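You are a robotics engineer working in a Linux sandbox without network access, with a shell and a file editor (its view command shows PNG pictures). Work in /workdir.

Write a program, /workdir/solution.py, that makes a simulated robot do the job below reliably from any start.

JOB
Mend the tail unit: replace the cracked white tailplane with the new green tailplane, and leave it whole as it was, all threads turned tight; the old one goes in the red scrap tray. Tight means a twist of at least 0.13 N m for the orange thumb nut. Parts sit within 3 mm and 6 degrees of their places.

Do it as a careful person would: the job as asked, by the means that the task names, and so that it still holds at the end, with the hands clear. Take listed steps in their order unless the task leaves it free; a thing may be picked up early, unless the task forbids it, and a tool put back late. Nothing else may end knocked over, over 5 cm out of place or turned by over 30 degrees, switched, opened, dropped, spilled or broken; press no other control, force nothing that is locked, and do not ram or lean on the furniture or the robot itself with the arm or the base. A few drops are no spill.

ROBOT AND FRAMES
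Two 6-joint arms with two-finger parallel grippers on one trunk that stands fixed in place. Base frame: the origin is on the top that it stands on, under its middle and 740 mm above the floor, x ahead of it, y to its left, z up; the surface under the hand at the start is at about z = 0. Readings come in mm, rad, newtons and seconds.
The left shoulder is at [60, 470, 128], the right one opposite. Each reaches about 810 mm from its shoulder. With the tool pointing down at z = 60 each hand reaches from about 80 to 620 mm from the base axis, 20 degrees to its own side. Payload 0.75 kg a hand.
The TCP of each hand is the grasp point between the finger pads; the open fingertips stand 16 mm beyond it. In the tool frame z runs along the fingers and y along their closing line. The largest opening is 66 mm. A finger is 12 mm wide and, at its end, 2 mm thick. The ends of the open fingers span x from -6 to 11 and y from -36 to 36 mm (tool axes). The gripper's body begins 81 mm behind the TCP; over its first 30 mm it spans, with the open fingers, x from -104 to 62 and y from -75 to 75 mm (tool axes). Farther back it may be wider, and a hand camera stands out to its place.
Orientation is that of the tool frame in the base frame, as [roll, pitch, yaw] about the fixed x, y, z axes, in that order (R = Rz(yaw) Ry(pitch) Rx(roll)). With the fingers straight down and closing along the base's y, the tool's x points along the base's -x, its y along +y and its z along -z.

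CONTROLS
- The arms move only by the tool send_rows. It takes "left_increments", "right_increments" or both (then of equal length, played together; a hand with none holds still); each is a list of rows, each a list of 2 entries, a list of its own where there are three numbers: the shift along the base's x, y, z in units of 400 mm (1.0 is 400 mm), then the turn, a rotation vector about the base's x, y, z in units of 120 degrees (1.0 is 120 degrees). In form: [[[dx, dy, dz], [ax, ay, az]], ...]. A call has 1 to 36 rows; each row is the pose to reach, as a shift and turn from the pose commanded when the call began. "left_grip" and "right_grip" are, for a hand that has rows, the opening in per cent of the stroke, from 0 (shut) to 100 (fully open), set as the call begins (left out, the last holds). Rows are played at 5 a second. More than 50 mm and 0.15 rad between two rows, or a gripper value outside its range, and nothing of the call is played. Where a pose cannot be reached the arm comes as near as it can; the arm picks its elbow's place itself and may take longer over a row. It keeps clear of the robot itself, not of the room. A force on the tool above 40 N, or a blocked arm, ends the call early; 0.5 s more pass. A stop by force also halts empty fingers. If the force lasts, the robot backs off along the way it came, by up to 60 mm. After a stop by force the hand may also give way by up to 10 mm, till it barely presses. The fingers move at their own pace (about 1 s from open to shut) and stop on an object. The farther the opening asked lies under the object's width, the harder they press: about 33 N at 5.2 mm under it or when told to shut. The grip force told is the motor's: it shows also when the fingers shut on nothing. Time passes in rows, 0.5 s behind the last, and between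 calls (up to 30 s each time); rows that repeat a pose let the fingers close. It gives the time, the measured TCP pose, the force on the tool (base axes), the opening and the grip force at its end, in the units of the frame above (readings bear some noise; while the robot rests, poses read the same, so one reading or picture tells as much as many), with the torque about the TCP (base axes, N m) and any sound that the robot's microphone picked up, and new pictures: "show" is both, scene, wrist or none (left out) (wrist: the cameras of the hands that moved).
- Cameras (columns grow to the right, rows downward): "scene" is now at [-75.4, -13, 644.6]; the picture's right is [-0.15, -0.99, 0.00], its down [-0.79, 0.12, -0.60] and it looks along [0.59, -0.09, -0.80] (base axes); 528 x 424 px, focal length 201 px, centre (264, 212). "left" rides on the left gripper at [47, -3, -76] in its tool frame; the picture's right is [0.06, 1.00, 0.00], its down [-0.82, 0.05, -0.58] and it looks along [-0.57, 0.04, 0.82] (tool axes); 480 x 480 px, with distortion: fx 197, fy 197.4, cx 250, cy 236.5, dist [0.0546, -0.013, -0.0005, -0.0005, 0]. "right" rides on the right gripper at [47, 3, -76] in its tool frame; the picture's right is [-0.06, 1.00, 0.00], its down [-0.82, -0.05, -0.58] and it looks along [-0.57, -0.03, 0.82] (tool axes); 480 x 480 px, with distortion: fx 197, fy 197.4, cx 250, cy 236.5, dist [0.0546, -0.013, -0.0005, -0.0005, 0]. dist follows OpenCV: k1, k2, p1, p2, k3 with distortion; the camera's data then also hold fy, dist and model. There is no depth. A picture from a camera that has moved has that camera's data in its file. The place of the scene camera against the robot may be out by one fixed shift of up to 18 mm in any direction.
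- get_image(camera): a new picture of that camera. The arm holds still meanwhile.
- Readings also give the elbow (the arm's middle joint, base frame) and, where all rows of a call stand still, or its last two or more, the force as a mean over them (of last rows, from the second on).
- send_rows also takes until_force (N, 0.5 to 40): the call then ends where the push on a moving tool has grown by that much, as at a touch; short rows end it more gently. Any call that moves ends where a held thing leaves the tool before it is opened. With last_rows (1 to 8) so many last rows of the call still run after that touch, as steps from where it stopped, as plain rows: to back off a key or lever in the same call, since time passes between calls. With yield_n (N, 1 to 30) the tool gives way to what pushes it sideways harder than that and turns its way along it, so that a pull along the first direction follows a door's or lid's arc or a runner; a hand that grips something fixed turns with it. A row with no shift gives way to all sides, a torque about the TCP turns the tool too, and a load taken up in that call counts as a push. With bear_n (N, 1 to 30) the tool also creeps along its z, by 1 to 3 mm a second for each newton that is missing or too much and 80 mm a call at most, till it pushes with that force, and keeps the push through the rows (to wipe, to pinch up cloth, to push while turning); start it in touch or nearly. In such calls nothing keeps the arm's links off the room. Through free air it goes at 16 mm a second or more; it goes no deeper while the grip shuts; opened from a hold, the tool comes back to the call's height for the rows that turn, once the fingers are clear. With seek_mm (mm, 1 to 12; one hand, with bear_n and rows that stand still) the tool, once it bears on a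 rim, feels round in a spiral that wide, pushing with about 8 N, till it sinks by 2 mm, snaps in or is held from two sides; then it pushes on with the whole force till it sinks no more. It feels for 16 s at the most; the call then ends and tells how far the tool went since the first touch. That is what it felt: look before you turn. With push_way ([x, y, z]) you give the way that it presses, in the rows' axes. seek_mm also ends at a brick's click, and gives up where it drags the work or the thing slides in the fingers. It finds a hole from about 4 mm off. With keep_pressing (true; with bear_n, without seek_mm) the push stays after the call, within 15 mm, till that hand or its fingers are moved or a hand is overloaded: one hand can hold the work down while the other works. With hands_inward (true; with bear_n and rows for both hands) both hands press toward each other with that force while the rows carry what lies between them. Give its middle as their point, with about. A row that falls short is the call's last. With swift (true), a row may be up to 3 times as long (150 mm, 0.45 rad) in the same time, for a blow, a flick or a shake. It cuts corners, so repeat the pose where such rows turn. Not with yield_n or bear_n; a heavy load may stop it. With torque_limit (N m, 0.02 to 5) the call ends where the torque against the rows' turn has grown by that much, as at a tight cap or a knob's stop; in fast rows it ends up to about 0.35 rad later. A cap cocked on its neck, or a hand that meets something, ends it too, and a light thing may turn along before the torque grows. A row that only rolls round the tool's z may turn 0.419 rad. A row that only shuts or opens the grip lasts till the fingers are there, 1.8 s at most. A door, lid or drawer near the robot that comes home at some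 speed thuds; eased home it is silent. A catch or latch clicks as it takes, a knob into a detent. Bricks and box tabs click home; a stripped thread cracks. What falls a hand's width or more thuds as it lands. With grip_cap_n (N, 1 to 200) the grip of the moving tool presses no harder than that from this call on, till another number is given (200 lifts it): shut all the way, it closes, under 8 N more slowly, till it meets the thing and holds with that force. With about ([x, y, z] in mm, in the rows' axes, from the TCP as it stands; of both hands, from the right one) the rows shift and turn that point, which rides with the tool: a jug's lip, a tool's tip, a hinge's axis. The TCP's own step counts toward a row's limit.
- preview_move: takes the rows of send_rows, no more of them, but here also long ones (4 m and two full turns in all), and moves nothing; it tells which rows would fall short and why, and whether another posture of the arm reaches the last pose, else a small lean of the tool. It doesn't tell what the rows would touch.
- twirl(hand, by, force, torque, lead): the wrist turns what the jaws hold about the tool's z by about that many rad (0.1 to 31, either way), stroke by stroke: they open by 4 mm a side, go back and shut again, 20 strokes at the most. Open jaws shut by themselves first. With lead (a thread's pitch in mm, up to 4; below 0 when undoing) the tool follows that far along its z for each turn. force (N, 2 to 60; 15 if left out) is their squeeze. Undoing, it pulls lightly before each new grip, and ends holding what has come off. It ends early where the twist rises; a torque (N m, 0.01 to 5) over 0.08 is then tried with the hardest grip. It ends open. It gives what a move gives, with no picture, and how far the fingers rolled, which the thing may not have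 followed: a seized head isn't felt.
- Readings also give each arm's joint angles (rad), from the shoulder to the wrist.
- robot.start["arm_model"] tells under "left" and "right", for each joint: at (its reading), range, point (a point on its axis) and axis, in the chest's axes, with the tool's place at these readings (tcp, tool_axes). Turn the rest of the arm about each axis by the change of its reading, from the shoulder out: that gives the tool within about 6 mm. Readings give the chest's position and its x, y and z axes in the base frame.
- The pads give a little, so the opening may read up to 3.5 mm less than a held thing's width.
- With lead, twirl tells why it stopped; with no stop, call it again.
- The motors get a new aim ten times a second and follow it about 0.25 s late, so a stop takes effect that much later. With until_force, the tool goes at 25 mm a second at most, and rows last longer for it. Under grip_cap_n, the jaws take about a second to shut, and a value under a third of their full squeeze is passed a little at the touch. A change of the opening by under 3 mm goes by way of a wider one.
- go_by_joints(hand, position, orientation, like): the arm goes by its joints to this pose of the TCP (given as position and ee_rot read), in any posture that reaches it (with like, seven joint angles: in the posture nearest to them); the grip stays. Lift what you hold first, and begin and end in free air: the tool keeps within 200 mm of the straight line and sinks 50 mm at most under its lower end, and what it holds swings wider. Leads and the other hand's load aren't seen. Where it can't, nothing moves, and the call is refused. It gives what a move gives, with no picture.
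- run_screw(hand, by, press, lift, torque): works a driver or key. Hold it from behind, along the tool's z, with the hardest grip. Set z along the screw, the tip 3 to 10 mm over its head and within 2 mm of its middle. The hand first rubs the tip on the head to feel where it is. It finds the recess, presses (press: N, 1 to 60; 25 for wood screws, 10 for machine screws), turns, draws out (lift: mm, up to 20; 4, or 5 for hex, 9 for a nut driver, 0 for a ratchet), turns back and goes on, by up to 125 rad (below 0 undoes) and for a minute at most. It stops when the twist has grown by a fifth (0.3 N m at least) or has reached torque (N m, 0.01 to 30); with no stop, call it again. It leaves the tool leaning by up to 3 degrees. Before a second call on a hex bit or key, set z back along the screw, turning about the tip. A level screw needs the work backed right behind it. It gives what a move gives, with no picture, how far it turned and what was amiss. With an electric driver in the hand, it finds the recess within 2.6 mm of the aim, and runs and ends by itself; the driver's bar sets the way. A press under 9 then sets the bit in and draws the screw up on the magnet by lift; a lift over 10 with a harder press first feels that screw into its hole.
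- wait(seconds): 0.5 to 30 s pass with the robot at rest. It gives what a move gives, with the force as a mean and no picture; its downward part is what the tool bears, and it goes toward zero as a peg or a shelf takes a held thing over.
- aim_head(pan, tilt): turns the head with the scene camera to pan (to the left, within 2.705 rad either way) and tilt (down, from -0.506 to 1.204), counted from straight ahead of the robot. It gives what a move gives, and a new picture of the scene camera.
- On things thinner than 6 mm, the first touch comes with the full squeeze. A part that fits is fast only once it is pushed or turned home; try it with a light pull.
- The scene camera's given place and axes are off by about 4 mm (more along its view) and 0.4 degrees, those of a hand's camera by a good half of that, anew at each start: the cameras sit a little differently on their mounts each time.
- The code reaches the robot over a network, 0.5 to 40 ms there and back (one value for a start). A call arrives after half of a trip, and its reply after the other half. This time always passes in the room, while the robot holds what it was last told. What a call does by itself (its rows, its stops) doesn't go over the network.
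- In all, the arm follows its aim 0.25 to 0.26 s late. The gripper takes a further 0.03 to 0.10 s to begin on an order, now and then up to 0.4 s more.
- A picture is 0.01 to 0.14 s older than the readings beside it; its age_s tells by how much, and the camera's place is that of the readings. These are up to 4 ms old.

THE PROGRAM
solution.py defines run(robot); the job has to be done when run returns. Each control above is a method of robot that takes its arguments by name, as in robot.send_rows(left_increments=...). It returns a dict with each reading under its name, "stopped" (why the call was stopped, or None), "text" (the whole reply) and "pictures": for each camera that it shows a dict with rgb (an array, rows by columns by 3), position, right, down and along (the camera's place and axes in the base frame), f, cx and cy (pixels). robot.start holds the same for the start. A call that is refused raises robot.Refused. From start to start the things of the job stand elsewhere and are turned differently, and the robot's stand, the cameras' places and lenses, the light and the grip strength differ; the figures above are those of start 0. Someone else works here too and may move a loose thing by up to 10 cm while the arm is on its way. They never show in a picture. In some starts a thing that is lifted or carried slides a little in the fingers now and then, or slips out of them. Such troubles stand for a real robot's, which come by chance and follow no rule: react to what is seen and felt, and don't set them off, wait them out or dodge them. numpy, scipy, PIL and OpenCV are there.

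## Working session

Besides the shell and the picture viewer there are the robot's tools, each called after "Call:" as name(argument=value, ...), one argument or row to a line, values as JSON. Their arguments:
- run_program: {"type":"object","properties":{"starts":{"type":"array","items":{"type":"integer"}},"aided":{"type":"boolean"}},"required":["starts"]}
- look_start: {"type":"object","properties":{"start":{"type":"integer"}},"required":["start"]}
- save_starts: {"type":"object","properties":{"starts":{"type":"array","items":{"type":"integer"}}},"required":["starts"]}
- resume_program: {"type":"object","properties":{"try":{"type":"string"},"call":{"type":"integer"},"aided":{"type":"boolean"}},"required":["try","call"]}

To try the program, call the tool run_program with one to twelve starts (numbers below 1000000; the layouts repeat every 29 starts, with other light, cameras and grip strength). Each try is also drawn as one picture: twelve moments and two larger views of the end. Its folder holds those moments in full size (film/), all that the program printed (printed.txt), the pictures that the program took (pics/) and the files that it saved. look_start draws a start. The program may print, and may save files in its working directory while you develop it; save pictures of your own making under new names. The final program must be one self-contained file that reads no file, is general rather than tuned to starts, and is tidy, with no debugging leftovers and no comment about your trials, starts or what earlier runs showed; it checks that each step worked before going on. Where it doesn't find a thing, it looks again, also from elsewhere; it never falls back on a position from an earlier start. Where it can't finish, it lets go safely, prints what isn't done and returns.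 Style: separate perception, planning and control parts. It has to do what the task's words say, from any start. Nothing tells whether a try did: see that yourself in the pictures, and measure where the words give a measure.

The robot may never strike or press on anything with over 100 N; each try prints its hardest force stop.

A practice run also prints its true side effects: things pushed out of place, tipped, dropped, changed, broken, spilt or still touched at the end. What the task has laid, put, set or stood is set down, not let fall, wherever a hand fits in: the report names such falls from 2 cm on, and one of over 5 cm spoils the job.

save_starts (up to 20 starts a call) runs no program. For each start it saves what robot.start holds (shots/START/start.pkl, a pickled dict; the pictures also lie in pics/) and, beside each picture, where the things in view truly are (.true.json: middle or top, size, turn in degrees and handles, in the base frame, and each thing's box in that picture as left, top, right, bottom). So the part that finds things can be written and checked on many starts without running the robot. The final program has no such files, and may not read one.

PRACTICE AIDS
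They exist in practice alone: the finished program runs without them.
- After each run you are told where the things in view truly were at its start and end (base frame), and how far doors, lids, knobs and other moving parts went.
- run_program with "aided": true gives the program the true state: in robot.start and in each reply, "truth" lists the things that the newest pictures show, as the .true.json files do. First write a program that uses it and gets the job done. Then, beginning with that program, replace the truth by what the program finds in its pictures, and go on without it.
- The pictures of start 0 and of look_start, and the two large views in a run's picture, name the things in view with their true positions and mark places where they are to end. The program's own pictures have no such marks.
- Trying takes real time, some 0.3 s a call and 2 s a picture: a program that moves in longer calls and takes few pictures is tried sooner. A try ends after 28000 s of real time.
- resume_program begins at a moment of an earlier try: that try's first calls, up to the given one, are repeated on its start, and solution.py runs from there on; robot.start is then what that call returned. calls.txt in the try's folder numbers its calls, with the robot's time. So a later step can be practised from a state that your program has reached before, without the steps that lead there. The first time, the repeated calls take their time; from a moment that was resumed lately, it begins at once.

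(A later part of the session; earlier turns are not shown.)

```bash
cd /workdir; cat src/f_job.py
```

```text
# ----------------------------------------------------------------------------
# Control: the job, step by step
# ----------------------------------------------------------------------------

LEVEL = [8, 8, 0, 0, 0, 0.1]
UPRIGHT = [5, 5, 0, 0, 0, 0]
PLANE_IN_HAND = [1.5, 6, 2, 0.15, 0.03, 0.02]
NUT_DEPTH = 4.0
TIGHT = 0.18


class Job:
    def __init__(self, robot):
        self.robot = robot
        self.arms = [Arm(robot, "left"), Arm(robot, "right")]
        self.saddle = self.tray = self.old_plane = self.new_plane = None
        self.nuts = []
        self.screwed = [THREAD, THREAD]

    # Looking

    def anchor(self, arm):
        """Ties the arm's view of the grid to the cell in which the two nuts stand."""
        for place in [None] + lookouts(arm)[2:] + lookouts(arm)[:2]:
            if place is not None:
                arm.travel(place, look=True)
            pair = nut_pair(arm.look(), NUT_TOP) if arm.look().located else None
            if pair is not None:
                cell = np.r_[GRID * np.round((pair[:2, 3] - STUDS_ON_BOARD) / GRID), 0]
                arm.shift_board(cell)
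                return shifted(pair, -cell - [0, 0, NUT_TOP - SADDLE_TOP])
        raise Trouble("the tail unit is not in sight")

    def survey(self):
        board = flat(np.r_[sum(arm.reading[:2, 3] for arm in self.arms) / 2, 0])
        for arm in self.arms:
            mount = measure_mount(View(self.robot.start["pictures"][arm.side]), arm.side, arm.opening)
            arm.mount = arm.mount if mount is None else mount
            arm.board = board
            arm.aim_anew()
            self.saddle = self.anchor(arm)
            board = arm.board
            arm.travel(home(arm))
            note(arm.side, 'mount', mount is not None, 'board', board[:2, 3], arm.error, fr(self.saddle))  #D
        self.nuts = [self.stud(number, NUT_HEIGHT) for number in (0, 1)]
        self.old_plane = raised(self.saddle, PLANE_THICKNESS)
        self.homes = [nut.copy() for nut in self.nuts]

    def stud(self, number, height=0.0):
        """The place on a stud this far above the plane."""
        return self.saddle @ flat(HOLES[number] + [0, 0, PLANE_THICKNESS + height])

    def see(self, arm, shape, guess, play, reach=8.0):
        """A thing's frame, from a picture taken where the hand rests."""
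        found = shape.fit(arm.look(), guess, play, reach)
        note('  see', NAMES[shape], arm.side[0], arm.look().located, fr(found), 'share %.2f' % getattr(shape, 'share', 0), near_truth(arm, shape, guess))  #D
        if found is None:
            raise Trouble("a thing is not where it was expected")
        return found

    def search(self, arms, shape, heights, near):
        """Looks for a flat thing from one lookout after the other, the nearest first."""
        places = [(arm, place) for arm in arms for place in lookouts(arm)]
        for arm, place in sorted(places, key=lambda item: length(item[1][:2, 3] - near[:2])):
            self.use(arm).travel(place, opening=STROKE, look=True)
            rough = shape.search(arm.look(), heights)
            found = None if rough is None else shape.fit(arm.look(), rough, LEVEL)
            note('  search', NAMES[shape], arm.side[0], arm.look().located, fr(rough), '%.2f' % shape.score, fr(found))  #D
            if found is not None:
                return found
        raise Trouble("a thing is nowhere in sight")

    # Moving

    def use(self, arm):
        """Takes the other hand out of the way."""
        for other in self.arms:
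            if other is not arm and length(other.miss(home(other))[:3]) > 30:
                other.travel(home(other))
        return arm

    def lower_over_studs(self, arm, seat, rise, held, locate):
        """Lowers a held thing to its seat. `rise` is its height above the seat when it meets the studs' tips."""
        for _ in range(8):
            hover = raised(seat, rise + 1.5)
            arm.move(hover @ inverse(held), stride=6, look=True)
            held = locate(held)
            goal = hover @ inverse(held)
            arm.settle(goal, within=0.3, height=0.7)
            show(arm, 'hover', goal)  #D
            arm.move(raised(goal, -7), stride=1.5, still_shoulder=True)
            show(arm, 'probe', goal)  #D
            if arm.miss(goal)[2] > 3.3:
                arm.move(seat @ inverse(held), stride=3, look=True)
                return locate(held)
            arm.move(raised(goal, 4), stride=3)
        raise Trouble("it does not go over the studs")

    # The nuts

    def face_nut(self, arm, nut, home):
        """Brings the open fingers round a nut, leaning toward where it belongs."""
        toward = (home - nut)[:3, 3] * [1, 1, 0]
        goal = over(shifted(nut, toward * min(1.0, 0.7 / max(length(toward), 0.01))), NUT_DEPTH, yaw_of(arm.pose))
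        arm.settle(goal, within=1.0, height=1.3)
        return goal

    def clasp_nut(self, arm, force=200):
        arm.grip(0, force)
        if not 17 < arm.opening < 22:
            raise Trouble("the nut is not between the fingers")

    def unscrew(self, number):
        arm = self.use(nearest_arm(self.arms, self.nuts[number]))
        arm.travel(over(self.nuts[number], 75), opening=NUT_OPENING)
        arm.roll_to(WRIST_RANGE, look=True)
        nut = self.see(arm, NUT, self.nuts[number], UPRIGHT)
        arm.move(over(nut, 25, yaw_of(arm.pose)), look=True)
        nut, home = self.see(arm, NUT, nut, UPRIGHT), self.homes[number]
        while True:
            goal = self.face_nut(arm, nut, home)
            self.clasp_nut(arm, 25)
            hold = arm.hold_for(goal)
            if self.screwed[number] >= THREAD:
                arm.roll(-0.5, pace=0.06, hold=hold)
                hold = None
            arm.roll_to(-WRIST_RANGE, hold=hold)
            show(arm, 'undone', goal)  #D
            self.screwed[number] -= 2 * WRIST_RANGE
            nut[2, 3] = NUT_TOP + PITCH * (THREAD - max(self.screwed[number], 0)) / (2 * math.pi)
            if self.screwed[number] < -3:
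                break
            arm.roll_to(WRIST_RANGE, opening=NUT_OPENING, look=True)
            nut = self.nuts[number] = self.see(arm, NUT, nut, UPRIGHT)
        held = inverse(arm.pose) @ flat(nut[:3, 3], yaw_of(arm.pose))
        arm.move(raised(arm.pose, 14), stride=4, look=True)
        self.old_plane = self.see(arm, OLD_PLANE, self.old_plane, [3, 3, 3, 0.05, 0.05, 0.05])
        return arm, held

    def park(self, arm, number, held):
        for spot in parking_spots(arm):
            arm.travel(raised(spot, CLEAR_HEIGHT - 30) @ inverse(held), look=True)
            note('  bare', spot[:2, 3], is_bare(arm.look(), spot, 32))  #D
            if is_bare(arm.look(), spot, 32):
                break
        arm.move(raised(spot, 15) @ inverse(held), look=True)
        held = self.nut_in_hand(arm, held)
        arm.move(raised(spot, -0.5) @ inverse(held), stride=4)
        show(arm, 'parked', spot @ inverse(held))  #D
        arm.grip(NUT_OPENING)
        arm.move(raised(arm.pose, 35), stride=10, look=True)
        self.nuts[number] = self.see(arm, NUT, spot, UPRIGHT)

    def nut_in_hand(self, arm, held):
        arm.look()
        found = inverse(arm.pose) @ self.see(arm, NUT, arm.pose @ held, [3, 1, 3, 0, 0, 0])
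        note('  in hand', found[:3, 3], held[:3, 3])  #D
        return found

    def take_off_nut(self, number):
        arm, held = self.unscrew(number)
        self.park(arm, number, held)

    def pick_nut(self, arm, number):
        arm.travel(over(self.nuts[number], 110), opening=NUT_OPENING, look=True)
        nut = self.see(arm, NUT, self.nuts[number], UPRIGHT)
        arm.move(over(nut, 25), look=True)
        nut = self.see(arm, NUT, nut, UPRIGHT)
        arm.move(over(nut, NUT_DEPTH), stride=5)
        arm.settle(over(nut, NUT_DEPTH), within=0.8, height=1.0)
        self.clasp_nut(arm)
        return self.nut_in_hand(arm, inverse(arm.pose) @ nut)

    def put_on_nut(self, number):
        stud = self.stud(number)
        arm = self.use(nearest_arm(self.arms, self.nuts[number], stud))
        held = self.pick_nut(arm, number)
        arm.travel(over(shifted(stud, [14, 0, 0]), 50), look=True)
        stud = flat(self.see(arm, STUD_END, stud, UPRIGHT, 4)[:3, 3])
        loose = NUT_HEIGHT + PITCH * THREAD / (2 * math.pi)
        held = self.lower_over_studs(arm, raised(stud, loose - 1), STUD_HEIGHT - PLANE_THICKNESS + NUT_HEIGHT - loose + 1,
                                     held, lambda guess: self.nut_in_hand(arm, guess))
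        self.nuts[number] = raised(stud, loose)
        self.screwed[number] = 0.0
        self.screw_on(arm, number)

    def regrip(self, arm, number, home):
        """Opens, turns the wrist back and takes the nut again; returns the command that bears down on it."""
        arm.roll_to(-WRIST_RANGE, opening=NUT_OPENING, look=True)
        self.nuts[number][2, 3] = NUT_TOP + PITCH * max(THREAD - self.screwed[number], 0) / (2 * math.pi)
        self.nuts[number] = self.see(arm, NUT, self.nuts[number], UPRIGHT)
        goal = self.face_nut(arm, self.nuts[number], home)
        self.clasp_nut(arm)
        return arm.hold_for(goal, sink=1.0)

    def screw_on(self, arm, number):
        home = self.homes[number]
        while self.screwed[number] < THREAD - 3.1:
            hold = self.regrip(arm, number, home)
            angle = min(2 * WRIST_RANGE, THREAD - 3 - self.screwed[number])
            arm.roll(angle, hold=hold)
            self.screwed[number] += angle
            show(arm, 'screwed')  #D
        hold, twists = self.regrip(arm, number, home), []
        for _ in range(120):
            if arm.command[WRIST] > WRIST_RANGE - 0.2:
                hold = self.regrip(arm, number, home)
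            idle = np.median(twists[:9]) if len(twists) > 8 else 0.04
            if len(twists) > 2 and np.mean(twists[-3:]) - idle > TIGHT:
                break
            step = 0.05 if len(twists) > 1 and np.mean(twists[-2:]) - idle > 0.05 else 0.2
            arm.roll(step, pace=step / 3, hold=hold)
            hold = None
            self.screwed[number] += step
            twists.append(arm.twist)
            note('   step %.2f' % (self.screwed[number] - THREAD), arm.twist, dq(arm)[WRIST], arm.pose[:3, 3], arm.opening)  #D
        else:
            raise Trouble("the nut does not come tight")
        arm.grip(NUT_OPENING)
        arm.move(raised(arm.pose, 40), stride=10, look=True)
        self.new_plane = self.see(arm, NEW_PLANE, self.new_plane, LEVEL)
        self.saddle = raised(self.new_plane, -PLANE_THICKNESS)

    # The planes

    def pick_plane(self, arm, grasp, shape, plane):
        arm.travel(raised(plane @ grasp, CLEAR_HEIGHT - plane[2, 3]), opening=STROKE, look=True)
        plane = self.see(arm, shape, plane, LEVEL)
        arm.move(raised(plane @ grasp, 30), look=True)
        plane = self.see(arm, shape, plane, LEVEL)
        self.seen_plane = plane
        arm.move(plane @ grasp, stride=7)
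        arm.settle(plane @ grasp, within=1.0, height=1.2)
        arm.grip(0, look=True)
        if not 47 < arm.opening < 54:
            raise Trouble("the plane is not between the fingers")
        held = self.plane_in_hand(arm, shape, inverse(arm.pose) @ plane)
        arm.move(raised(arm.pose, 32), stride=3, look=True)
        return self.plane_in_hand(arm, shape, held)

    def plane_in_hand(self, arm, shape, held):
        arm.look()
        found = inverse(arm.pose) @ self.see(arm, shape, arm.pose @ held, PLANE_IN_HAND)
        note('  slid', fr(inverse(held) @ found))  #D
        return found

    def scrap_old_plane(self):
        self.tray = self.search(self.arms, TRAY, [BOARD_TOP + TRAY_HEIGHT], home(self.arms[1])[:3, 3])
        arm, grasp = plane_grasp(self.arms, self.old_plane, tray_place(self.tray, self.old_plane))
        note('grasp', arm.side, fr(grasp))  #D
        held = self.pick_plane(self.use(arm), grasp, OLD_PLANE, self.old_plane)
        self.saddle = flat(self.seen_plane[:3, 3] * [1, 1, 0] + [0, 0, SADDLE_TOP], yaw_of(self.seen_plane))
        for height in (CLEAR_HEIGHT - 20, 45):
            goal = raised(tray_place(self.tray, self.old_plane), height) @ inverse(held)
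            arm.travel(goal, look=True) if height > 100 else arm.move(goal, look=True)
            held = self.plane_in_hand(arm, OLD_PLANE, held)
        self.tray = self.see(arm, TRAY, self.tray, LEVEL)
        place = tray_place(self.tray, self.old_plane)
        arm.move(above_floor(raised(place, 1) @ inverse(held), BOARD_TOP + TRAY_FLOOR + 1), stride=6)
        show(arm, 'in tray', place @ inverse(held))  #D
        arm.grip(60)
        arm.move(raised(arm.pose, 60), stride=10, look=True)
        self.old_plane = self.see(arm, OLD_PLANE, place, [8, 8, 3, 0.05, 0.05, 0.1])

    def fit_new_plane(self):
        self.new_plane = self.search(self.arms, NEW_PLANE, [36.0], home(self.arms[0])[:3, 3])
        seat = raised(self.saddle, PLANE_THICKNESS)
        arm, grasp = plane_grasp(self.arms, self.new_plane, seat)
        note('grasp', arm.side, fr(grasp))  #D
        held = self.pick_plane(self.use(arm), grasp, NEW_PLANE, self.new_plane)
        arm.travel(seat @ flat([-68, -25, 45]) @ inverse(held), look=True)
        self.saddle = self.see(arm, BARE_STUDS, self.saddle, LEVEL, 5)
        held = self.plane_in_hand(arm, NEW_PLANE, held)
        seat = raised(self.saddle, PLANE_THICKNESS)
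        arm.move(raised(seat, STUD_HEIGHT + 12) @ inverse(held), stride=10)
        held = self.lower_over_studs(arm, seat, STUD_HEIGHT, held,
                                     lambda guess: self.plane_in_hand(arm, NEW_PLANE, guess))
        arm.grip(STROKE)
        arm.move(raised(arm.pose, 40), stride=8, look=True)
        self.new_plane = self.see(arm, NEW_PLANE, seat, [3, 3, 5, 0.1, 0.1, 0.1])
        self.saddle = flat(self.new_plane[:3, 3] * [1, 1, 0] + [0, 0, SADDLE_TOP], yaw_of(self.new_plane))
        self.new_plane = raised(self.saddle, PLANE_THICKNESS)

    def run(self, first=0):
        if not first:
            self.survey()
        for step in (lambda: self.take_off_nut(0), lambda: self.take_off_nut(1), self.scrap_old_plane,
                     self.fit_new_plane, lambda: self.put_on_nut(0), lambda: self.put_on_nut(1))[first:]:
            step()
            note('STEP DONE', self.arms[0].reply['clock'], self.arms[1].reply['clock'])  #D
            snapshot(self)  #D
        self.use(None)
```

View /workdir/start0/pics/000_scene.png

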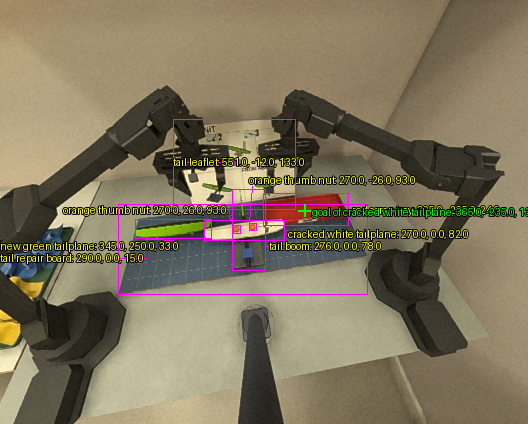

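```bash
cd /workdir; ls runs | tr '\n' ' '; echo; cat data.py tools.py res.py last.py tl.sh n.sh; ls runs/019_start3 runs/019_start3/film; cat runs/019_start5/notes.txt | cut -c1-220 | head -150
```

```text
002_start1 004_start0 005_start0 005_start3 005_start4 006_start0 007_start0 007_start3 008_start3 009_start0 010_start0 011_start0 011_start3 012_start0 012_start4 013_start0 013_start4 014_start0 015_start0 016_start0 017_start0 017_start13 017_start28 017_start3 017_start4 017_start9 018_start0 018_start13 018_start28 018_start3 018_start4 018_start9 019_start1 019_start10 019_start11 019_start12 019_start2 019_start3 019_start4 019_start5 019_start6 019_start7 019_start8 019_start9 020_start2 021_start4 022_start2 
from core import *
from tools import *
import json,glob,os
np.set_printoptions(precision=2, suppress=True, linewidth=200)
def board(s):
    t=json.load(open(f'/workdir/shots/{s%29}/pics/000_scene.true.json'))['things']
    b=[x for x in t if 'board' in x['name']][0]['centre']; return flat([b[0],b[1],0])
def views(run,locate=True):
    """(index, side, view, reply) of all hand pictures of a run"""
    s=int(run.rstrip('/').split('start')[1].split('_')[0]); B=board(s)
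    L=pickle.load(open(run+'/log.pkl','rb')); out=[]
    for i,e in enumerate(L):
        r=e[-1]
        if not isinstance(r,dict): continue
        for c,p in (r.get('pictures') or {}).items():
            if c=='scene': continue
            v=View(p); v.pose=inverse(B)@v.pose; v.located=False
            if locate:
                f=GridFit(v).solve()
                if f is not None: v.pose=f; v.located=True
            out.append((i,c,v,r))
    return out
def startviews(s):
    st=load(s); out=[]
    for c in ('left','right'):
        v=View(st['pictures'][c]); v.pose=inverse(board(s))@v.pose; f=GridFit(v).solve(); v.located=f is not None
        if v.located: v.pose=f
        out.append((0,c,v,st))
    return out
def ortho(v,centre,z,half,res=0.25):
    xs=np.arange(half[0],-half[0],-res)+centre[0]; ys=np.arange(half[1],-half[1],-res)+centre[1]
    X,Y=np.meshgrid(xs,ys,indexing='ij'); P=np.stack([X,Y,np.full_like(X,z)],-1)
    px=v.project(P).astype(np.float32)
    return np.clip(cv2.remap(v.image,px[...,0],px[...,1],cv2.INTER_CUBIC),0,255).astype(np.uint8)
import cv2, numpy as np, pickle, json
def load(s): return pickle.load(open(f'/workdir/shots/{s}/start.pkl','rb'))
def up(img, k, box=None):
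    if box is not None:
        img=img[box[1]:box[3],box[0]:box[2]]
    return cv2.resize(img,None,fx=k,fy=k,interpolation=cv2.INTER_CUBIC)
def save(name,rgb): cv2.imwrite(name, cv2.cvtColor(np.ascontiguousarray(rgb),cv2.COLOR_RGB2BGR))
def rd(name): return cv2.cvtColor(cv2.imread(name),cv2.COLOR_BGR2RGB)
def sheet(imgs,cols,name,k=1):
    h=max(i.shape[0] for i in imgs); w=max(i.shape[1] for i in imgs)
    rows=(len(imgs)+cols-1)//cols
    S=np.zeros((rows*h,cols*w,3),np.uint8)
    for n,i in enumerate(imgs): S[n//cols*h:n//cols*h+i.shape[0],n%cols*w:n%cols*w+i.shape[1]]=i
    if k!=1: S=cv2.resize(S,None,fx=k,fy=k,interpolation=cv2.INTER_AREA if k<1 else cv2.INTER_CUBIC)
    save(name,S)
def plot(series,name,W=1400,Hh=170,labels=None):
    ims=[]
    for k,ss in enumerate(series):
        im=np.full((Hh,W,3),255,np.uint8)
        ss=[np.asarray(s,float) for s in ss]
        lo=min(np.nanmin(s) for s in ss); hi=max(np.nanmax(s) for s in ss)+1e-9
        for s,c in zip(ss,[(255,0,0),(0,0,255),(0,150,0),(0,0,0)]):
            pts=np.column_stack([60+np.arange(len(s))*(W-70)/max(1,len(s)-1),Hh-8-(s-lo)/(hi-lo)*(Hh-16)]).astype(int)
            cv2.polylines(im,[pts],False,c,1,cv2.LINE_AA)
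            for p in pts: cv2.circle(im,tuple(int(x) for x in p),2,c,-1)
        cv2.putText(im,'%.4g'%hi,(0,14),0,0.45,(0,0,0)); cv2.putText(im,'%.4g'%lo,(0,Hh-6),0,0.45,(0,0,0))
        if labels: cv2.putText(im,labels[k],(0,Hh//2),0,0.5,(0,0,0))
        im[-1]=0; ims.append(im)
    sheet(ims,1,name)
"""res.py RUN [snapshot index]: writes rs.py with restore(robot) -> Job"""
import sys,pickle,base64
run='runs/'+sys.argv[1]; k=int(sys.argv[2]) if len(sys.argv)>2 else -1
L=pickle.load(open(run+'/log.pkl','rb')); st=L[0][2]; S=pickle.load(open(run+'/snaps.pkl','rb'))
print('snapshots at calls',[s[0] for s in S],'-> use',S[k][0],'of',len(L)-1)
keep={k:st[k] for k in ('arm_model','chest axes','chest position')}
keep['truth']=[t for t in st.get('truth') or [] if 'board' in t['name']]
open('rs.py','w').write('import base64\nSAVED = '+repr(base64.b64encode(pickle.dumps((keep,S[k][1]))))+'''
def restore(robot, aim=True):
    keep, state = pickle.loads(base64.b64decode(SAVED))
    robot.start = {**robot.start, **keep}; LOG[0] = ('start', {}, robot.start)
    job = Job(robot)
    for a, d in zip(job.arms, state.pop('arms')):
        a.__dict__.update(d)
        if aim: a.aim_anew()
    job.__dict__.update(state)
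    return job
''')
import sys
from data import *
ims=[]
for a in sys.argv[1:]:
    run,_,idx=a.partition(':'); L=pickle.load(open('runs/'+run+'/log.pkl','rb'))
    for i in ([int(x) for x in idx.split(',')] if idx else [max(k+1 for k,e in enumerate(L) if e[2].get('pictures'))]):
        for c,p in (L[i-1][2].get('pictures') or {}).items():
            im=np.ascontiguousarray(p['rgb'] if c=='scene' else p['rgb'][::-1,::-1]); cv2.putText(im,'%s %d %s'%(run,i,c),(4,16),0,0.55,(255,255,0),2); ims.append(im)
sheet(ims,min(3,len(ims)),'tmp/s.png')
#!/bin/bash
# tail of notes: tl.sh RUN n [width]
grep -v "File \"\|^ *[\^~]\|^    [a-z]\|Traceback" /workdir/runs/$1/notes.txt | sed "s/\[ *-\?0\. *-\?0\. *-\?0\.\]//g; s/  */ /g; s/\[ /[/g; s/ \]/]/g; s/\.0,/,/g; s/\.0\]/]/g; s/'//g" | tail -$2 | cut -c1-${3:-190}
#!/bin/bash
grep -v STATE /workdir/runs/$1*/notes.txt -h | sed "s/\[ *-\?0\. *-\?0\. *-\?0\.\]//g; s/  */ /g; s/\[ /[/g; s/ \]/]/g; s/\.0,/,/g; s/\.0\]/]/g; s/'//g" | cut -c1-${2:-220}
runs/019_start3:
calls.txt
film
film.png
log.pkl
notes.txt
pics
printed.txt
snaps.pkl
solution.py

runs/019_start3/film:
00_0s.png
01_17s.png
02_39s.png
03_51s.png
04_71s.png
05_90s.png
06_109s.png
07_132s.png
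08_162s.png
09_183s.png
10_218s.png
11_246s.png
[4] left mount True board [299.67   8.23] [ 0.    0.    0.   -0.09  0.03  0.08] [-20.45  -0.43  79.  ] [ 0.  0. -0.]
[7] right mount True board [294.16  -2.87] [0.   0.   0.   0.04 0.01 0.01] [-20.16  -0.72  79.  ] [0.   0.   0.03]
[9]   see nut r True [-20.16 -26.43 100.  ] [-0.    0.    0.03] share 1.00 ([-20.0, -26.0, 93.0], -90.0, 0)
[10]   see nut r True [-20.15 -26.28 100.  ] [-0.    0.    0.03] share 1.00 ([-20.0, -26.0, 93.0], -90.0, 0)
[14] undone r at [-20.75 -27.03 102.14] tilt [-0.16 -0.29] yaw -129.1 miss [0.6  0.3  1.86] [ 0.32 -0.08 27.91] F [-2.1, -3.1, -9.5] Mz -0.04 w 19.5 None t 24.7
[15]   see nut r True [-20.53 -26.84 100.74] [-0.    0.    0.03] share 1.00 ([-20.0, -27.0, 94.0], -117.0, 0)
[17] undone r at [-20.22 -27.13 104.44] tilt [ 0.  -0.2] yaw -129.4 miss [0.07 0.4  0.3 ] [ 0.19  0.05 28.42] F [-0.9, 0.2, -2.2] Mz -0.02 w 18.7 None t 35.0
[18]   see nut r True [-20.8  -27.57 101.47] [-0.    0.    0.03] share 1.00 ([-21.0, -27.0, 94.0], -149.0, 0)
[20] undone r at [-18.35 -26.77 106.09] tilt [0.15 0.25] yaw -129.7 miss [-2.02 -0.25 -0.62] [-0.28  0.09 28.73] F [2.7, 3.5, 0.3] Mz -0.01 w 19.9 None t 45.1
[21]   see nut r True [-19.38 -27.73 102.21] [-0.    0.    0.03] share 0.94 ([-19.0, -28.0, 95.0], -179.0, 0)
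[23] undone r at [-18.46 -27.16 107.29] tilt [0.1 0.2] yaw -129.3 miss [-1.34 -0.01 -1.08] [-0.22  0.05 28.09] F [1.1, 2.8, 1.2] Mz -0.06 w 19.1 None t 55.6
[24]   see nut r True [-19.45 -27.86 102.95] [-0.    0.    0.03] share 1.00 ([-19.0, -28.0, 96.0], 155.0, 0)
[26] undone r at [-18.72 -27.71 107.88] tilt [0.1  0.12] yaw -129.7 miss [-1.1   0.45 -0.93] [-0.14  0.06 28.37] F [-0.3, -3.2, -0.2] Mz -0.02 w 18.7 None t 65.7
[27]   see nut r True [-19.16 -28.81 103.69] [-0.    0.    0.03] share 1.00 ([-19.0, -29.0, 97.0], 121.0, 0)
[29] undone r at [-16.98 -28.2  109.01] tilt [0.34 0.17] yaw -129.4 miss [-2.48  0.02 -1.32] [-0.25  0.3  27.98] F [1.3, 0.8, -2.8] Mz -0.01 w 19.9 None t 76.0
[30]   see nut r True [-17.98 -29.14 104.43] [-0.    0.    0.03] share 1.00 ([-18.0, -29.0, 97.0], 92.0, 0)
[32] undone r at [-17.57 -28.84 109.29] tilt [ 0.03 -0.05] yaw -129.3 miss [-0.88  0.22 -0.87] [ 0.04  0.04 27.91] F [2.1, 1.8, -1.0] Mz -0.04 w 19.1 None t 86.1
[33]   see nut r True [-18.12 -29.35 104.8 ] [-0.    0.    0.03] share 1.00 ([-18.0, -29.0, 98.0], 66.0, 0)
[37] undone r at [-17.77 -28.75 110.65] tilt [0.08 0.13] yaw -129.6 miss [-0.78 -0.04 -1.85] [-0.15  0.05 28.32] F [2.1, 4.1, 0.6] Mz -0.02 w 18.7 None t 98.0
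[38]   see white r True [-18.6   -1.67  89.89] [-1.09 -8.07  1.06] share 0.62 ([-18.0, -3.0, 82.0], -89.0, 0)
[42]   bare [ -35. -200.] True
[43]   see nut r True [ -35.65 -203.5    39.81] [-0.27 -0.48 -1.27] share 0.96 ([-35.0, -203.0, 33.0], 162.0, 0)
[43]   in hand [-0.83  0.08  4.71] [-0.7   0.11  5.84]
[44] parked r at [ -35.71 -201.14   27.22] tilt [-0.15 -0.17] yaw -0.2 miss [-0.11  1.06  0.49] [0.14 0.01 0.16] F [-1.3, -0.3, 10.3] Mz 0.03 w 18.7 None t 112.7
[46]   see nut r True [ -34.53 -201.26   23.  ] [0. 0. 0.] share 1.00 ([-34.0, -201.0, 16.0], 163.0, 0)
[46] STEP DONE 4.0 116.8
[50]   see nut l True [-18.59  22.95 100.  ] [0.   0.   0.03] share 0.96 ([-18.0, 23.0, 93.0], -89.0, 0)
[51]   see nut l True [-18.55  22.75 100.  ] [0.   0.   0.03] share 0.98 ([-18.0, 23.0, 93.0], -89.0, 0)
[55] undone l at [-19.39  25.09 104.17] tilt [-0.08  0.39] yaw 105.6 miss [ 0.47 -1.76 -0.17] [-0.37 -0.18 29.34] F [-1.5, 4.7, -3.9] Mz -0.05 w 19.9 None t 139.4
[56]   see nut l True [-18.87  24.12 100.74] [0.   0.   0.03] share 0.95 ([-19.0, 25.0, 94.0], -119.0, 0)
[61] undone l at [-19.44  24.35 105.54] tilt [-0.03  0.1 ] yaw 106.0 miss [ 0.04  0.23 -0.81] [-0.09 -0.05 28.43] F [0.6, -2.6, 1.7] Mz -0.05 w 18.7 None t 152.5
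[62]   see nut l True [-18.96  24.11 101.47] [0.   0.   0.03] share 0.98 ([-19.0, 25.0, 94.0], -145.0, 0)
[66] undone l at [-19.1   24.54 105.98] tilt [0.02 0.02] yaw 106.0 miss [-0.37  0.06 -0.5 ] [-0.02  0.02 28.12] F [0.9, -2.3, -0.2] Mz -0.01 w 19.9 None t 164.5
[67]   see nut l True [-18.89  24.12 102.21] [0.   0.   0.03] share 0.98 ([-19.0, 25.0, 95.0], -174.0, 0)
[69] undone l at [-19.08  24.38 107.07] tilt [ 0.03 -0.12] yaw 105.9 miss [-0.33  0.21 -0.86] [ 0.11  0.06 28.23] F [1.5, -3.1, 1.7] Mz -0.03 w 19.9 None t 174.6
[70]   see nut l True [-18.92  24.07 102.95] [0.   0.   0.03] share 1.00 ([-19.0, 25.0, 96.0], 158.0, 0)
[72] undone l at [-20.05  26.14 107.51] tilt [-0.09  0.35] yaw 105.9 miss [ 0.63 -1.58 -0.56] [-0.31 -0.18 28.27] F [-0.4, -0.4, 5.1] Mz -0.04 w 18.7 None t 184.7
[73]   see nut l True [-19.86  25.48 103.69] [0.   0.   0.03] share 0.98 ([-20.0, 26.0, 97.0], 129.0, 0)
[77] undone l at [-19.71  25.24 109.53] tilt [ 0.1 -0.1] yaw 105.7 miss [-0.47  0.03 -1.84] [ 0.08  0.12 28.48] F [2.0, -4.7, 3.7] Mz -0.04 w 19.9 None t 196.7
[78]   see nut l True [-19.71  25.33 104.43] [0.   0.   0.03] share 1.00 ([-20.0, 26.0, 97.0], 99.0, 0)
[81] undone l at [-20.98  26.9  108.44] tilt [-0.05  0.33] yaw 106.1 miss [ 0.8  -1.62 -0.01] [-0.31 -0.13 28.11] F [-1.4, 3.2, -1.4] Mz -0.04 w 19.9 None t 208.0
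[82]   see nut l True [-20.74  26.5  104.8 ] [0.   0.   0.03] share 1.00 ([-21.0, 27.0, 98.0], 71.0, 0)
[84] undone l at [-20.39  25.31 110.07] tilt [ 0.08 -0.12] yaw 105.9 miss [-0.06  0.56 -1.27] [ 0.1   0.11 28.13] F [0.1, -0.7, 0.4] Mz -0.04 w 18.7 None t 218.1
[85]   see white l True [-18.93   0.74  85.88] [-0.01  2.96  2.68] share 0.82 ([-19.0, 1.0, 83.0], -87.0, 0)
[88]   bare [-35. 200.] True
[89]   see nut l True [-32.32 202.02  36.1 ] [ 0.46 -0.48  1.8 ] share 0.98 ([-32.0, 202.0, 30.0], -64.0, 1)
[89]   in hand [-1.98  0.15  5.43] [-1.26  0.01  5.27]
[90] parked l at [-37.63 199.67  27.52] tilt [-0.02 -0.01] yaw -0.1 miss [0.66 0.19 0.92] [-0.03  0.12  0.12] F [0.5, 1.2, 7.3] Mz 0.05 w 18.7 None t 232.2
[92]   see nut l True [-35.55 199.73  23.  ] [ 0.  0. -0.] share 1.00 ([-35.0, 200.0, 16.0], -66.0, 0)
[92] STEP DONE 235.0 121.2
[95]   search tray r True [  72.5 -237.5   39. ] [  -0.   -0. -180.] 1.10 [  76.21 -235.33   39.  ] [  -0.      0.   -179.96]
[95] grasp right [  0.  -16.    5.5] [-119.66  119.66   15.04]
[96]   see white r True [-19.03   1.2   85.89] [-0.01  2.96  2.63] share 0.97 ([-19.0, 1.0, 83.0], -87.0, 0)
[97]   see white r True [-18.85   0.34  86.52] [-0.01  2.96  2.63] share 0.91 ([-19.0, 1.0, 83.0], -87.0, 0)
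[104]   see white r True [-18.51   0.82  86.41] [ 0.02 -0.16  2.7 ] share 0.89 ([-18.0, 2.0, 83.0], -87.0, 0)
[104]   slid [-0.54  1.09 -0.32] [-0.04 -2.97  0.25]
[105]   see white r True [-19.04   1.44 117.57] [-0.28 -0.04  3.04] share 0.99 ([-19.0, 2.0, 114.0], -87.0, 0)
[105]   slid [ 0.    0.15 -0.05] [-0.08  0.13  0.01]
[107]   see white r True [  76.82 -234.07  175.18] [ 0.08 -0.77  0.03] share 0.81 ([77.0, -234.0, 172.0], -90.0, 1)
[107]   slid [-0.01  0.01 -0.05] [0.01 0.16 0.01]
[108]   see white r True [  78.98 -238.75   66.38] [-0.15 -0.23 -1.08] share 0.97 ([79.0, -238.0, 63.0], -91.0, 0)
[108]   slid [ 0.03 -0.13  0.15] [ 0.02 -0.08 -0.01]
[108]   see tray r True [  74.63 -233.73   38.13] [  -0.     0.  -179.9] share 0.86 ([75.0, -235.0, 24.0], -90.0, 0)
[109] in tray r at [  75.34 -250.42   33.55] tilt [-2.19 14.62] yaw 89.9 miss [-0.18  0.41 -8.1 ] [-0.07  0.28 -0.08] F [0.2, 0.4, 1.5] Mz 0.08 w 51.1 None t 269.0
[111]   see white r True [  75.74 -234.62   20.66] [-0.18  1.24 -0.07] share 0.98 ([76.0, -234.0, 17.0], -90.0, 0)
[111] STEP DONE 239.4 272.3
[114]   search green l True [ 55.  252.5  36. ] [0. 0. 0.] 1.33 [ 55.06 249.3   36.  ] [0.   0.   0.01]
[114] grasp left [ 0.  16.   5.5] [119.66 119.66 -15.04]
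[115]   see green l True [ 54.74 249.58  36.  ] [-0.    0.    0.05] share 1.00 ([55.0, 250.0, 33.0], -90.0, 0)
[116]   see green l True [ 54.71 249.59  35.99] [-0.   -0.    0.02] share 1.00 ([55.0, 250.0, 33.0], -90.0, 0)
[120]   see green l True [ 56.28 249.28  35.87] [ 0.01  0.15 -0.4 ] share 1.00 ([56.0, 250.0, 33.0], -90.0, 0)
[120]   slid [ 0.17 -1.45 -0.12] [-0.41  0.28 -0.83]
[121]   see green l True [ 55.51 248.85  67.73] [-0.15  0.18 -1.14] share 1.00 ([56.0, 250.0, 65.0], -91.0, 0)
[121]   slid [-0.02  0.02  0.01] [-0.03 -0.22 -0.01]
[124]   see boom l True [-19.42   1.32  79.  ] [-0.   -0.    3.12] share 0.91 ([-13.0, 1.0, 78.0], -87.0, 0)
[124]   see green l True [-94.93 -28.5  132.33] [0.09 3.82 0.59] share 1.00 ([-95.0, -29.0, 130.0], -89.0, 3)
[124]   slid [ 0.05 -0.06 -0.16] [-0.01  0.39 -0.  ]
[126]   see green l True [-17.4    2.54 107.12] [-0.31 -0.76  3.58] share 1.00 ([-17.0, 3.0, 104.0], -86.0, 1)
[126]   slid [-0.04  0.08  0.13] [ 0.05 -0.26  0.02]
[131] hover l at [-20.42  19.38 113.13] tilt [  1.63 -14.33] yaw -86.1 miss [ 0.1  -0.24 -0.62] [ 0.61  0.47 -0.1 ] F [0.8, -2.3, 0.7] Mz -0.03 w 51.1 None t 313.1
[132] probe l at [-20.12  19.18 108.23] tilt [  1.91 -14.77] yaw -86.2 miss [-0.2  -0.04  4.28] [1.06 0.79 0.03] F [1.4, -4.2, 2.9] Mz -0.04 w 51.1 None t 315.2
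[133]   see green l True [-19.65   1.42  87.18] [-1.58 -0.31  3.42] share 0.93 ([-19.0, 2.0, 84.0], -87.0, 2)
[133]   slid [-0.01  0.26  0.53] [-1.46 -0.11  0.01]
[135]   see green l True [-19.52   1.08  85.76] [-0.11  0.28  3.31] share 0.92 ([-19.0, 2.0, 83.0], -87.0, 0)
[135] STEP DONE 320.5 278.7
[139]   see nut r True [ -34.18 -201.25   23.  ] [0. 0. 0.] share 1.00 ([-34.0, -201.0, 16.0], 163.0, 0)
[140]   see nut r True [ -34.55 -201.23   23.  ] [0. 0. 0.] share 1.00 ([-34.0, -201.0, 16.0], 163.0, 0)
[149]   see nut r True [ -34.46 -200.36   23.21] [-0.04 -0.03 -0.06] share 0.96 ([-34.0, -200.0, 17.0], 160.0, 1)
[149]   in hand [0.67 0.03 4.42] [ 0.01 -0.95  4.66]
[152]   see boom  r True [-18.01 -24.97  86.  ] [-0.    0.    3.31] share 0.65 ([-13.0, 2.0, 78.0], -87.0, 0)
[153]   see nut r True [-16.97 -23.93 113.25] [-0.07  0.21 -0.06] share 1.00 ([-17.0, -23.0, 107.0], 159.0, 1)
[153]   in hand [0.48 0.02 4.75] [0.67 0.03 4.42]
[159] hover r at [-17.6  -25.46 118.7 ] tilt [ 0.06 -0.33] yaw -0.1 miss [ 0.04  0.45 -0.45] [ 0.47 -0.21  0.06] F [2.6, 3.0, 1.9] Mz 0.0 w 18.3 None t 355.6
[160] probe r at [-17.2  -24.36 113.8 ] tilt [0.29 0.19] yaw 0.1 miss [-0.36 -0.65  4.45] [-0.04  0.02 -0.05] F [1.1, 2.6, 0.8] Mz 0.01 w 18.3 None t 357.5
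[161]   see nut r True [-17.51 -25.   104.27] [-0.09  0.11  0.01] share 0.96 ([-17.0, -25.0, 98.0], 159.0, 0)
[161]   in hand [ 0.54 -0.    4.53] [0.48 0.02 4.75]
[162]   see nut r True [-17.49 -24.85 104.8 ] [ 0.  0. -0.] share 1.00 ([-17.0, -25.0, 98.0], 159.0, 0)
[166] screwed r at [-17.88 -25.31 108.3 ] tilt [ 0.24 -0.02] yaw -101.7 miss [0. 0. 0.] [0. 0. 0.] F [1.6, 1.0, 14.3] Mz 0.03 w 18.3 None t 370.7
[167]   see nut r True [-17.51 -24.86 104.06] [ 0.  0. -0.] share 1.00 ([-17.0, -24.0, 97.0], -170.0, 0)
[170] screwed r at [-17.6  -24.8  110.12] tilt [0.27 0.41] yaw -101.4 miss [0. 0. 0.] [0. 0. 0.] F [-0.4, 1.1, 10.4] Mz 0.02 w 19.9 None t 382.8
[171]   see nut r True [-17.45 -24.72 103.32] [ 0.  0. -0.] share 1.00 ([-17.0, -24.0, 96.0], -141.0, 0)
[177] screwed r at [-17.67 -24.85 106.25] tilt [-0.06 -0.13] yaw -101.5 miss [0. 0. 0.] [0. 0. 0.] F [1.1, 2.0, 10.2] Mz 0.03 w 19.5 None t 397.2
[178]   see nut r True [-17.46 -24.67 102.58] [ 0.  0. -0.] share 1.00 ([-17.0, -24.0, 96.0], -114.0, 0)
[181] screwed r at [-17.51 -24.66 105.89] tilt [ 0.22 -0.02] yaw -101.6 miss [0. 0. 0.] [0. 0. 0.] F [0.3, 0.1, 10.6] Mz 0.0 w 18.3 None t 409.6
[182]   see nut r True [-17.46 -24.66 101.84] [ 0.  0. -0.] share 1.00 ([-17.0, -24.0, 95.0], -81.0, 0)
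[185] screwed r at [-17.83 -24.8  105.06] tilt [ 0.15 -0.12] yaw -101.5 miss [0. 0. 0.] [0. 0. 0.] F [-0.1, 0.7, 8.4] Mz 0.01 w 19.9 None t 421.7
[186]   see nut r True [-17.36 -24.64 101.11] [ 0.  0. -0.] share 1.00 ([-17.0, -24.0, 94.0], -52.0, 0)
[190] screwed r at [-17.61 -23.87 102.98] tilt [-0.09  0.17] yaw -96.3 miss [0. 0. 0.] [0. 0. 0.] F [0.0, 1.3, 5.0] Mz 0.02 w 18.7 None t 434.3
[191]   see nut r True [-17.4  -24.59 100.38] [ 0. -0. -0.] share 1.00 ([-17.0, -24.0, 93.0], -22.0, 0)
[194]    step -2.80 0.05 6 [-17.15 -24.52 105.46] 18.3
[195]    step -2.60 0.02 8 [-17.05 -24.42 105.36] 18.3
[196]    step -2.40 0.01 1 [-17.05 -24.42 105.26] 18.3
[197]    step -2.20 0.03 8 [-17.05 -24.42 105.16] 18.3
[198]    step -2.00 0.05 7 [-17.45 -24.42 105.06] 18.3
[199]    step -1.80 -0.01 8 [-17.45 -24.42 105.06] 18.3
[200]    step -1.60 0.02 5 [-17.45 -24.32 105.06] 18.3
[201]    step -1.40 0.03 7 [-17.45 -24.32 104.96] 18.3
[202]    step -1.20 0.02 8 [-17.45 -24.32 104.86] 18.3
[203]    step -1.00 0.0 8 [-17.45 -24.32 104.86] 18.3
[204]    step -0.80 0.07 4 [-17.45 -24.32 104.86] 18.3
[205]    step -0.60 0.01 6 [-17.45 -24.32 104.76] 18.3
[206]    step -0.40 0.04 5 [-17.45 -24.32 104.76] 18.3
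[207]    step -0.20 -0.02 9 [-17.45 -24.32 104.66] 18.3
[208]    step 0.00 0.04 10 [-17.45 -24.32 104.56] 18.3
[209]    step 0.20 0.08 11 [-17.45 -24.22 104.56] 18.3
[210]    step 0.40 0.13 15 [-17.35 -24.32 104.46] 18.3
[211]    step 0.45 0.14 12 [-17.35 -24.32 104.46] 18.3
[212]    step 0.50 0.19 19 [-17.35 -24.32 104.46] 18.3
[213]    step 0.55 0.11 13 [-17.35 -24.32 104.46] 18.3
[214]    step 0.60 0.22 19 [-17.35 -24.32 104.46] 18.3
[215]    step 0.65 0.19 21 [-17.35 -24.32 104.36] 18.3
[216]    step 0.70 0.27 21 [-17.45 -24.32 104.26] 18.3
[218]   see green r True [-19.24   1.75  85.99] [0.   0.   3.06] share 0.76 ([-19.0, 2.0, 82.0], -87.0, 0)
[218] STEP DONE 326.5 480.9
[222]   see nut l True [-35.21 199.78  23.  ] [ 0. -0. -0.] share 1.00 ([-35.0, 200.0, 16.0], -66.0, 0)
[223]   see nut l True [-35.61 199.71  23.  ] [-0. -0. -0.] share 1.00 ([-35.0, 200.0, 16.0], -66.0, 0)
[226]   see nut l True [-35.23 199.75  22.17] [ 0.21 -0.1   0.23] share 1.00 ([-35.0, 200.0, 16.0], -65.0, 0)
[226]   in hand [0.3  0.09 4.79] [-0.01  0.03  4.06]
[229]   see boom  l True [-20.35  27.4   85.99] [ 0.   -0.    3.06] share 0.78 ([-12.0, 2.0, 78.0], -87.0, 0)
[230]   see nut l True [-19.7   27.65 112.84] [0.14 0.45 0.16] share 0.94 ([-20.0, 28.0, 107.0], -66.0, 0)
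[230]   in hand [0.19 0.1  4.95] [0.3  0.09 4.79]
[236] hover l at [-19.27  27.04 120.58] tilt [-0.21  0.15] yaw 0.4 miss [-0.89  0.26 -2.14] [-0.2  -0.22 -0.18] F [-0.3, 0.8, -0.8] Mz -0.01 w 18.3 None t 509.1
[237] probe l at [-19.67  27.74 113.08] tilt [0.08 0.15] yaw 0.4 miss [-0.49 -0.44  5.36] [-0.2   0.06 -0.2 ] F [2.3, -2.9, 1.0] Mz 0.0 w 18.3 None t 511.4
[238]   see nut l True [-20.17  27.77 104.95] [ 0.06 -0.17  0.32] share 1.00 ([-20.0, 28.0, 99.0], -66.0, 0)
[238]   in hand [0.37 0.01 4.54] [0.19 0.1  4.95]
[239]   see nut l True [-20.08  27.58 104.8 ] [ 0. -0. -0.] share 1.00 ([-20.0, 29.0, 98.0], -66.0, 0)
[243] screwed l at [-17.93  26.89 107.66] tilt [ 0.12 -0.25] yaw 134.1 miss [0. 0. 0.] [0. 0. 0.] F [1.0, -0.5, 5.5] Mz 0.0 w 19.1 None t 522.4
[244]   see nut l True [-18.92  27.5  104.06] [ 0. -0. -0.] share 1.00 ([-19.0, 28.0, 97.0], -34.0, 0)
[252] screwed l at [-18.23  27.07 108.15] tilt [ 0.17 -0.11] yaw 134.3 miss [0. 0. 0.] [0. 0. 0.] F [0.0, -2.1, 11.4] Mz 0.05 w 19.9 None t 537.8
[253]   see nut l True [-18.84  27.38 103.32] [ 0. -0. -0.] share 1.00 ([-19.0, 28.0, 96.0], -6.0, 0)
```

```bash
cd /workdir; python3 last.py 019_start5:42,88,95,114,121,3; cat shots/0/pics/000_scene.true.json | head -c 2500
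```

```text
{"time_s": 0.0, "things": [{"name": "new green tailplane", "centre": [345.0, 250.0, 33.0], "size": [260.0, 52.0, 7.0], "yaw": -90.0, "tilt": 0, "foot_top_z": [29.0, 36.0], "box": [135, 219, 211, 238]}, {"name": "orange thumb nut", "centre": [270.0, 26.0, 93.0], "size": [21.0, 21.0, 14.0], "yaw": -90.0, "tilt": 0, "foot_top_z": [86.0, 100.0], "box": [233, 225, 240, 233]}, {"name": "orange thumb nut", "centre": [270.0, -26.0, 93.0], "size": [21.0, 21.0, 14.0], "yaw": -90.0, "tilt": 0, "foot_top_z": [86.0, 100.0], "box": [249, 223, 256, 230]}, {"name": "cracked white tailplane", "centre": [270.0, 0.0, 82.0], "size": [260.0, 52.0, 7.0], "yaw": -90.0, "tilt": 0, "foot_top_z": [79.0, 86.0], "box": [204, 220, 284, 240]}, {"name": "tail scrap", "top": [365.0, -235.0, 13.0], "size": [304.0, 99.0], "yaw": -90.0}, {"name": "red scrap tray", "centre": [365.0, -235.0, 24.0], "size": [310.0, 105.0, 30.0], "yaw": -90.0, "tilt": 0, "foot_top_z": [9.0, 39.0], "box": [263, 193, 348, 225]}, {"name": "tail boom", "centre": [276.0, 0.0, 78.0], "size": [100.0, 243.0, 138.0], "yaw": -90.0, "tilt": 0, "foot_top_z": [9.0, 147.0], "box": [232, 189, 265, 270]}, {"name": "tail repair board", "centre": [290.0, 0.0, 15.0], "size": [800.0, 280.0, 29.0], "yaw": -90.0, "tilt": 0, "foot_top_z": [0.0, 29.0], "box": [118, 204, 367, 294]}, {"name": "tail leaflet", "centre": [551.0, -12.0, 133.0], "size": [420.0, 193.0, 265.0], "yaw": -88.0, "tilt": 0, "foot_top_z": [0.0, 265.0], "box": [173, 119, 295, 209]}]}
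```

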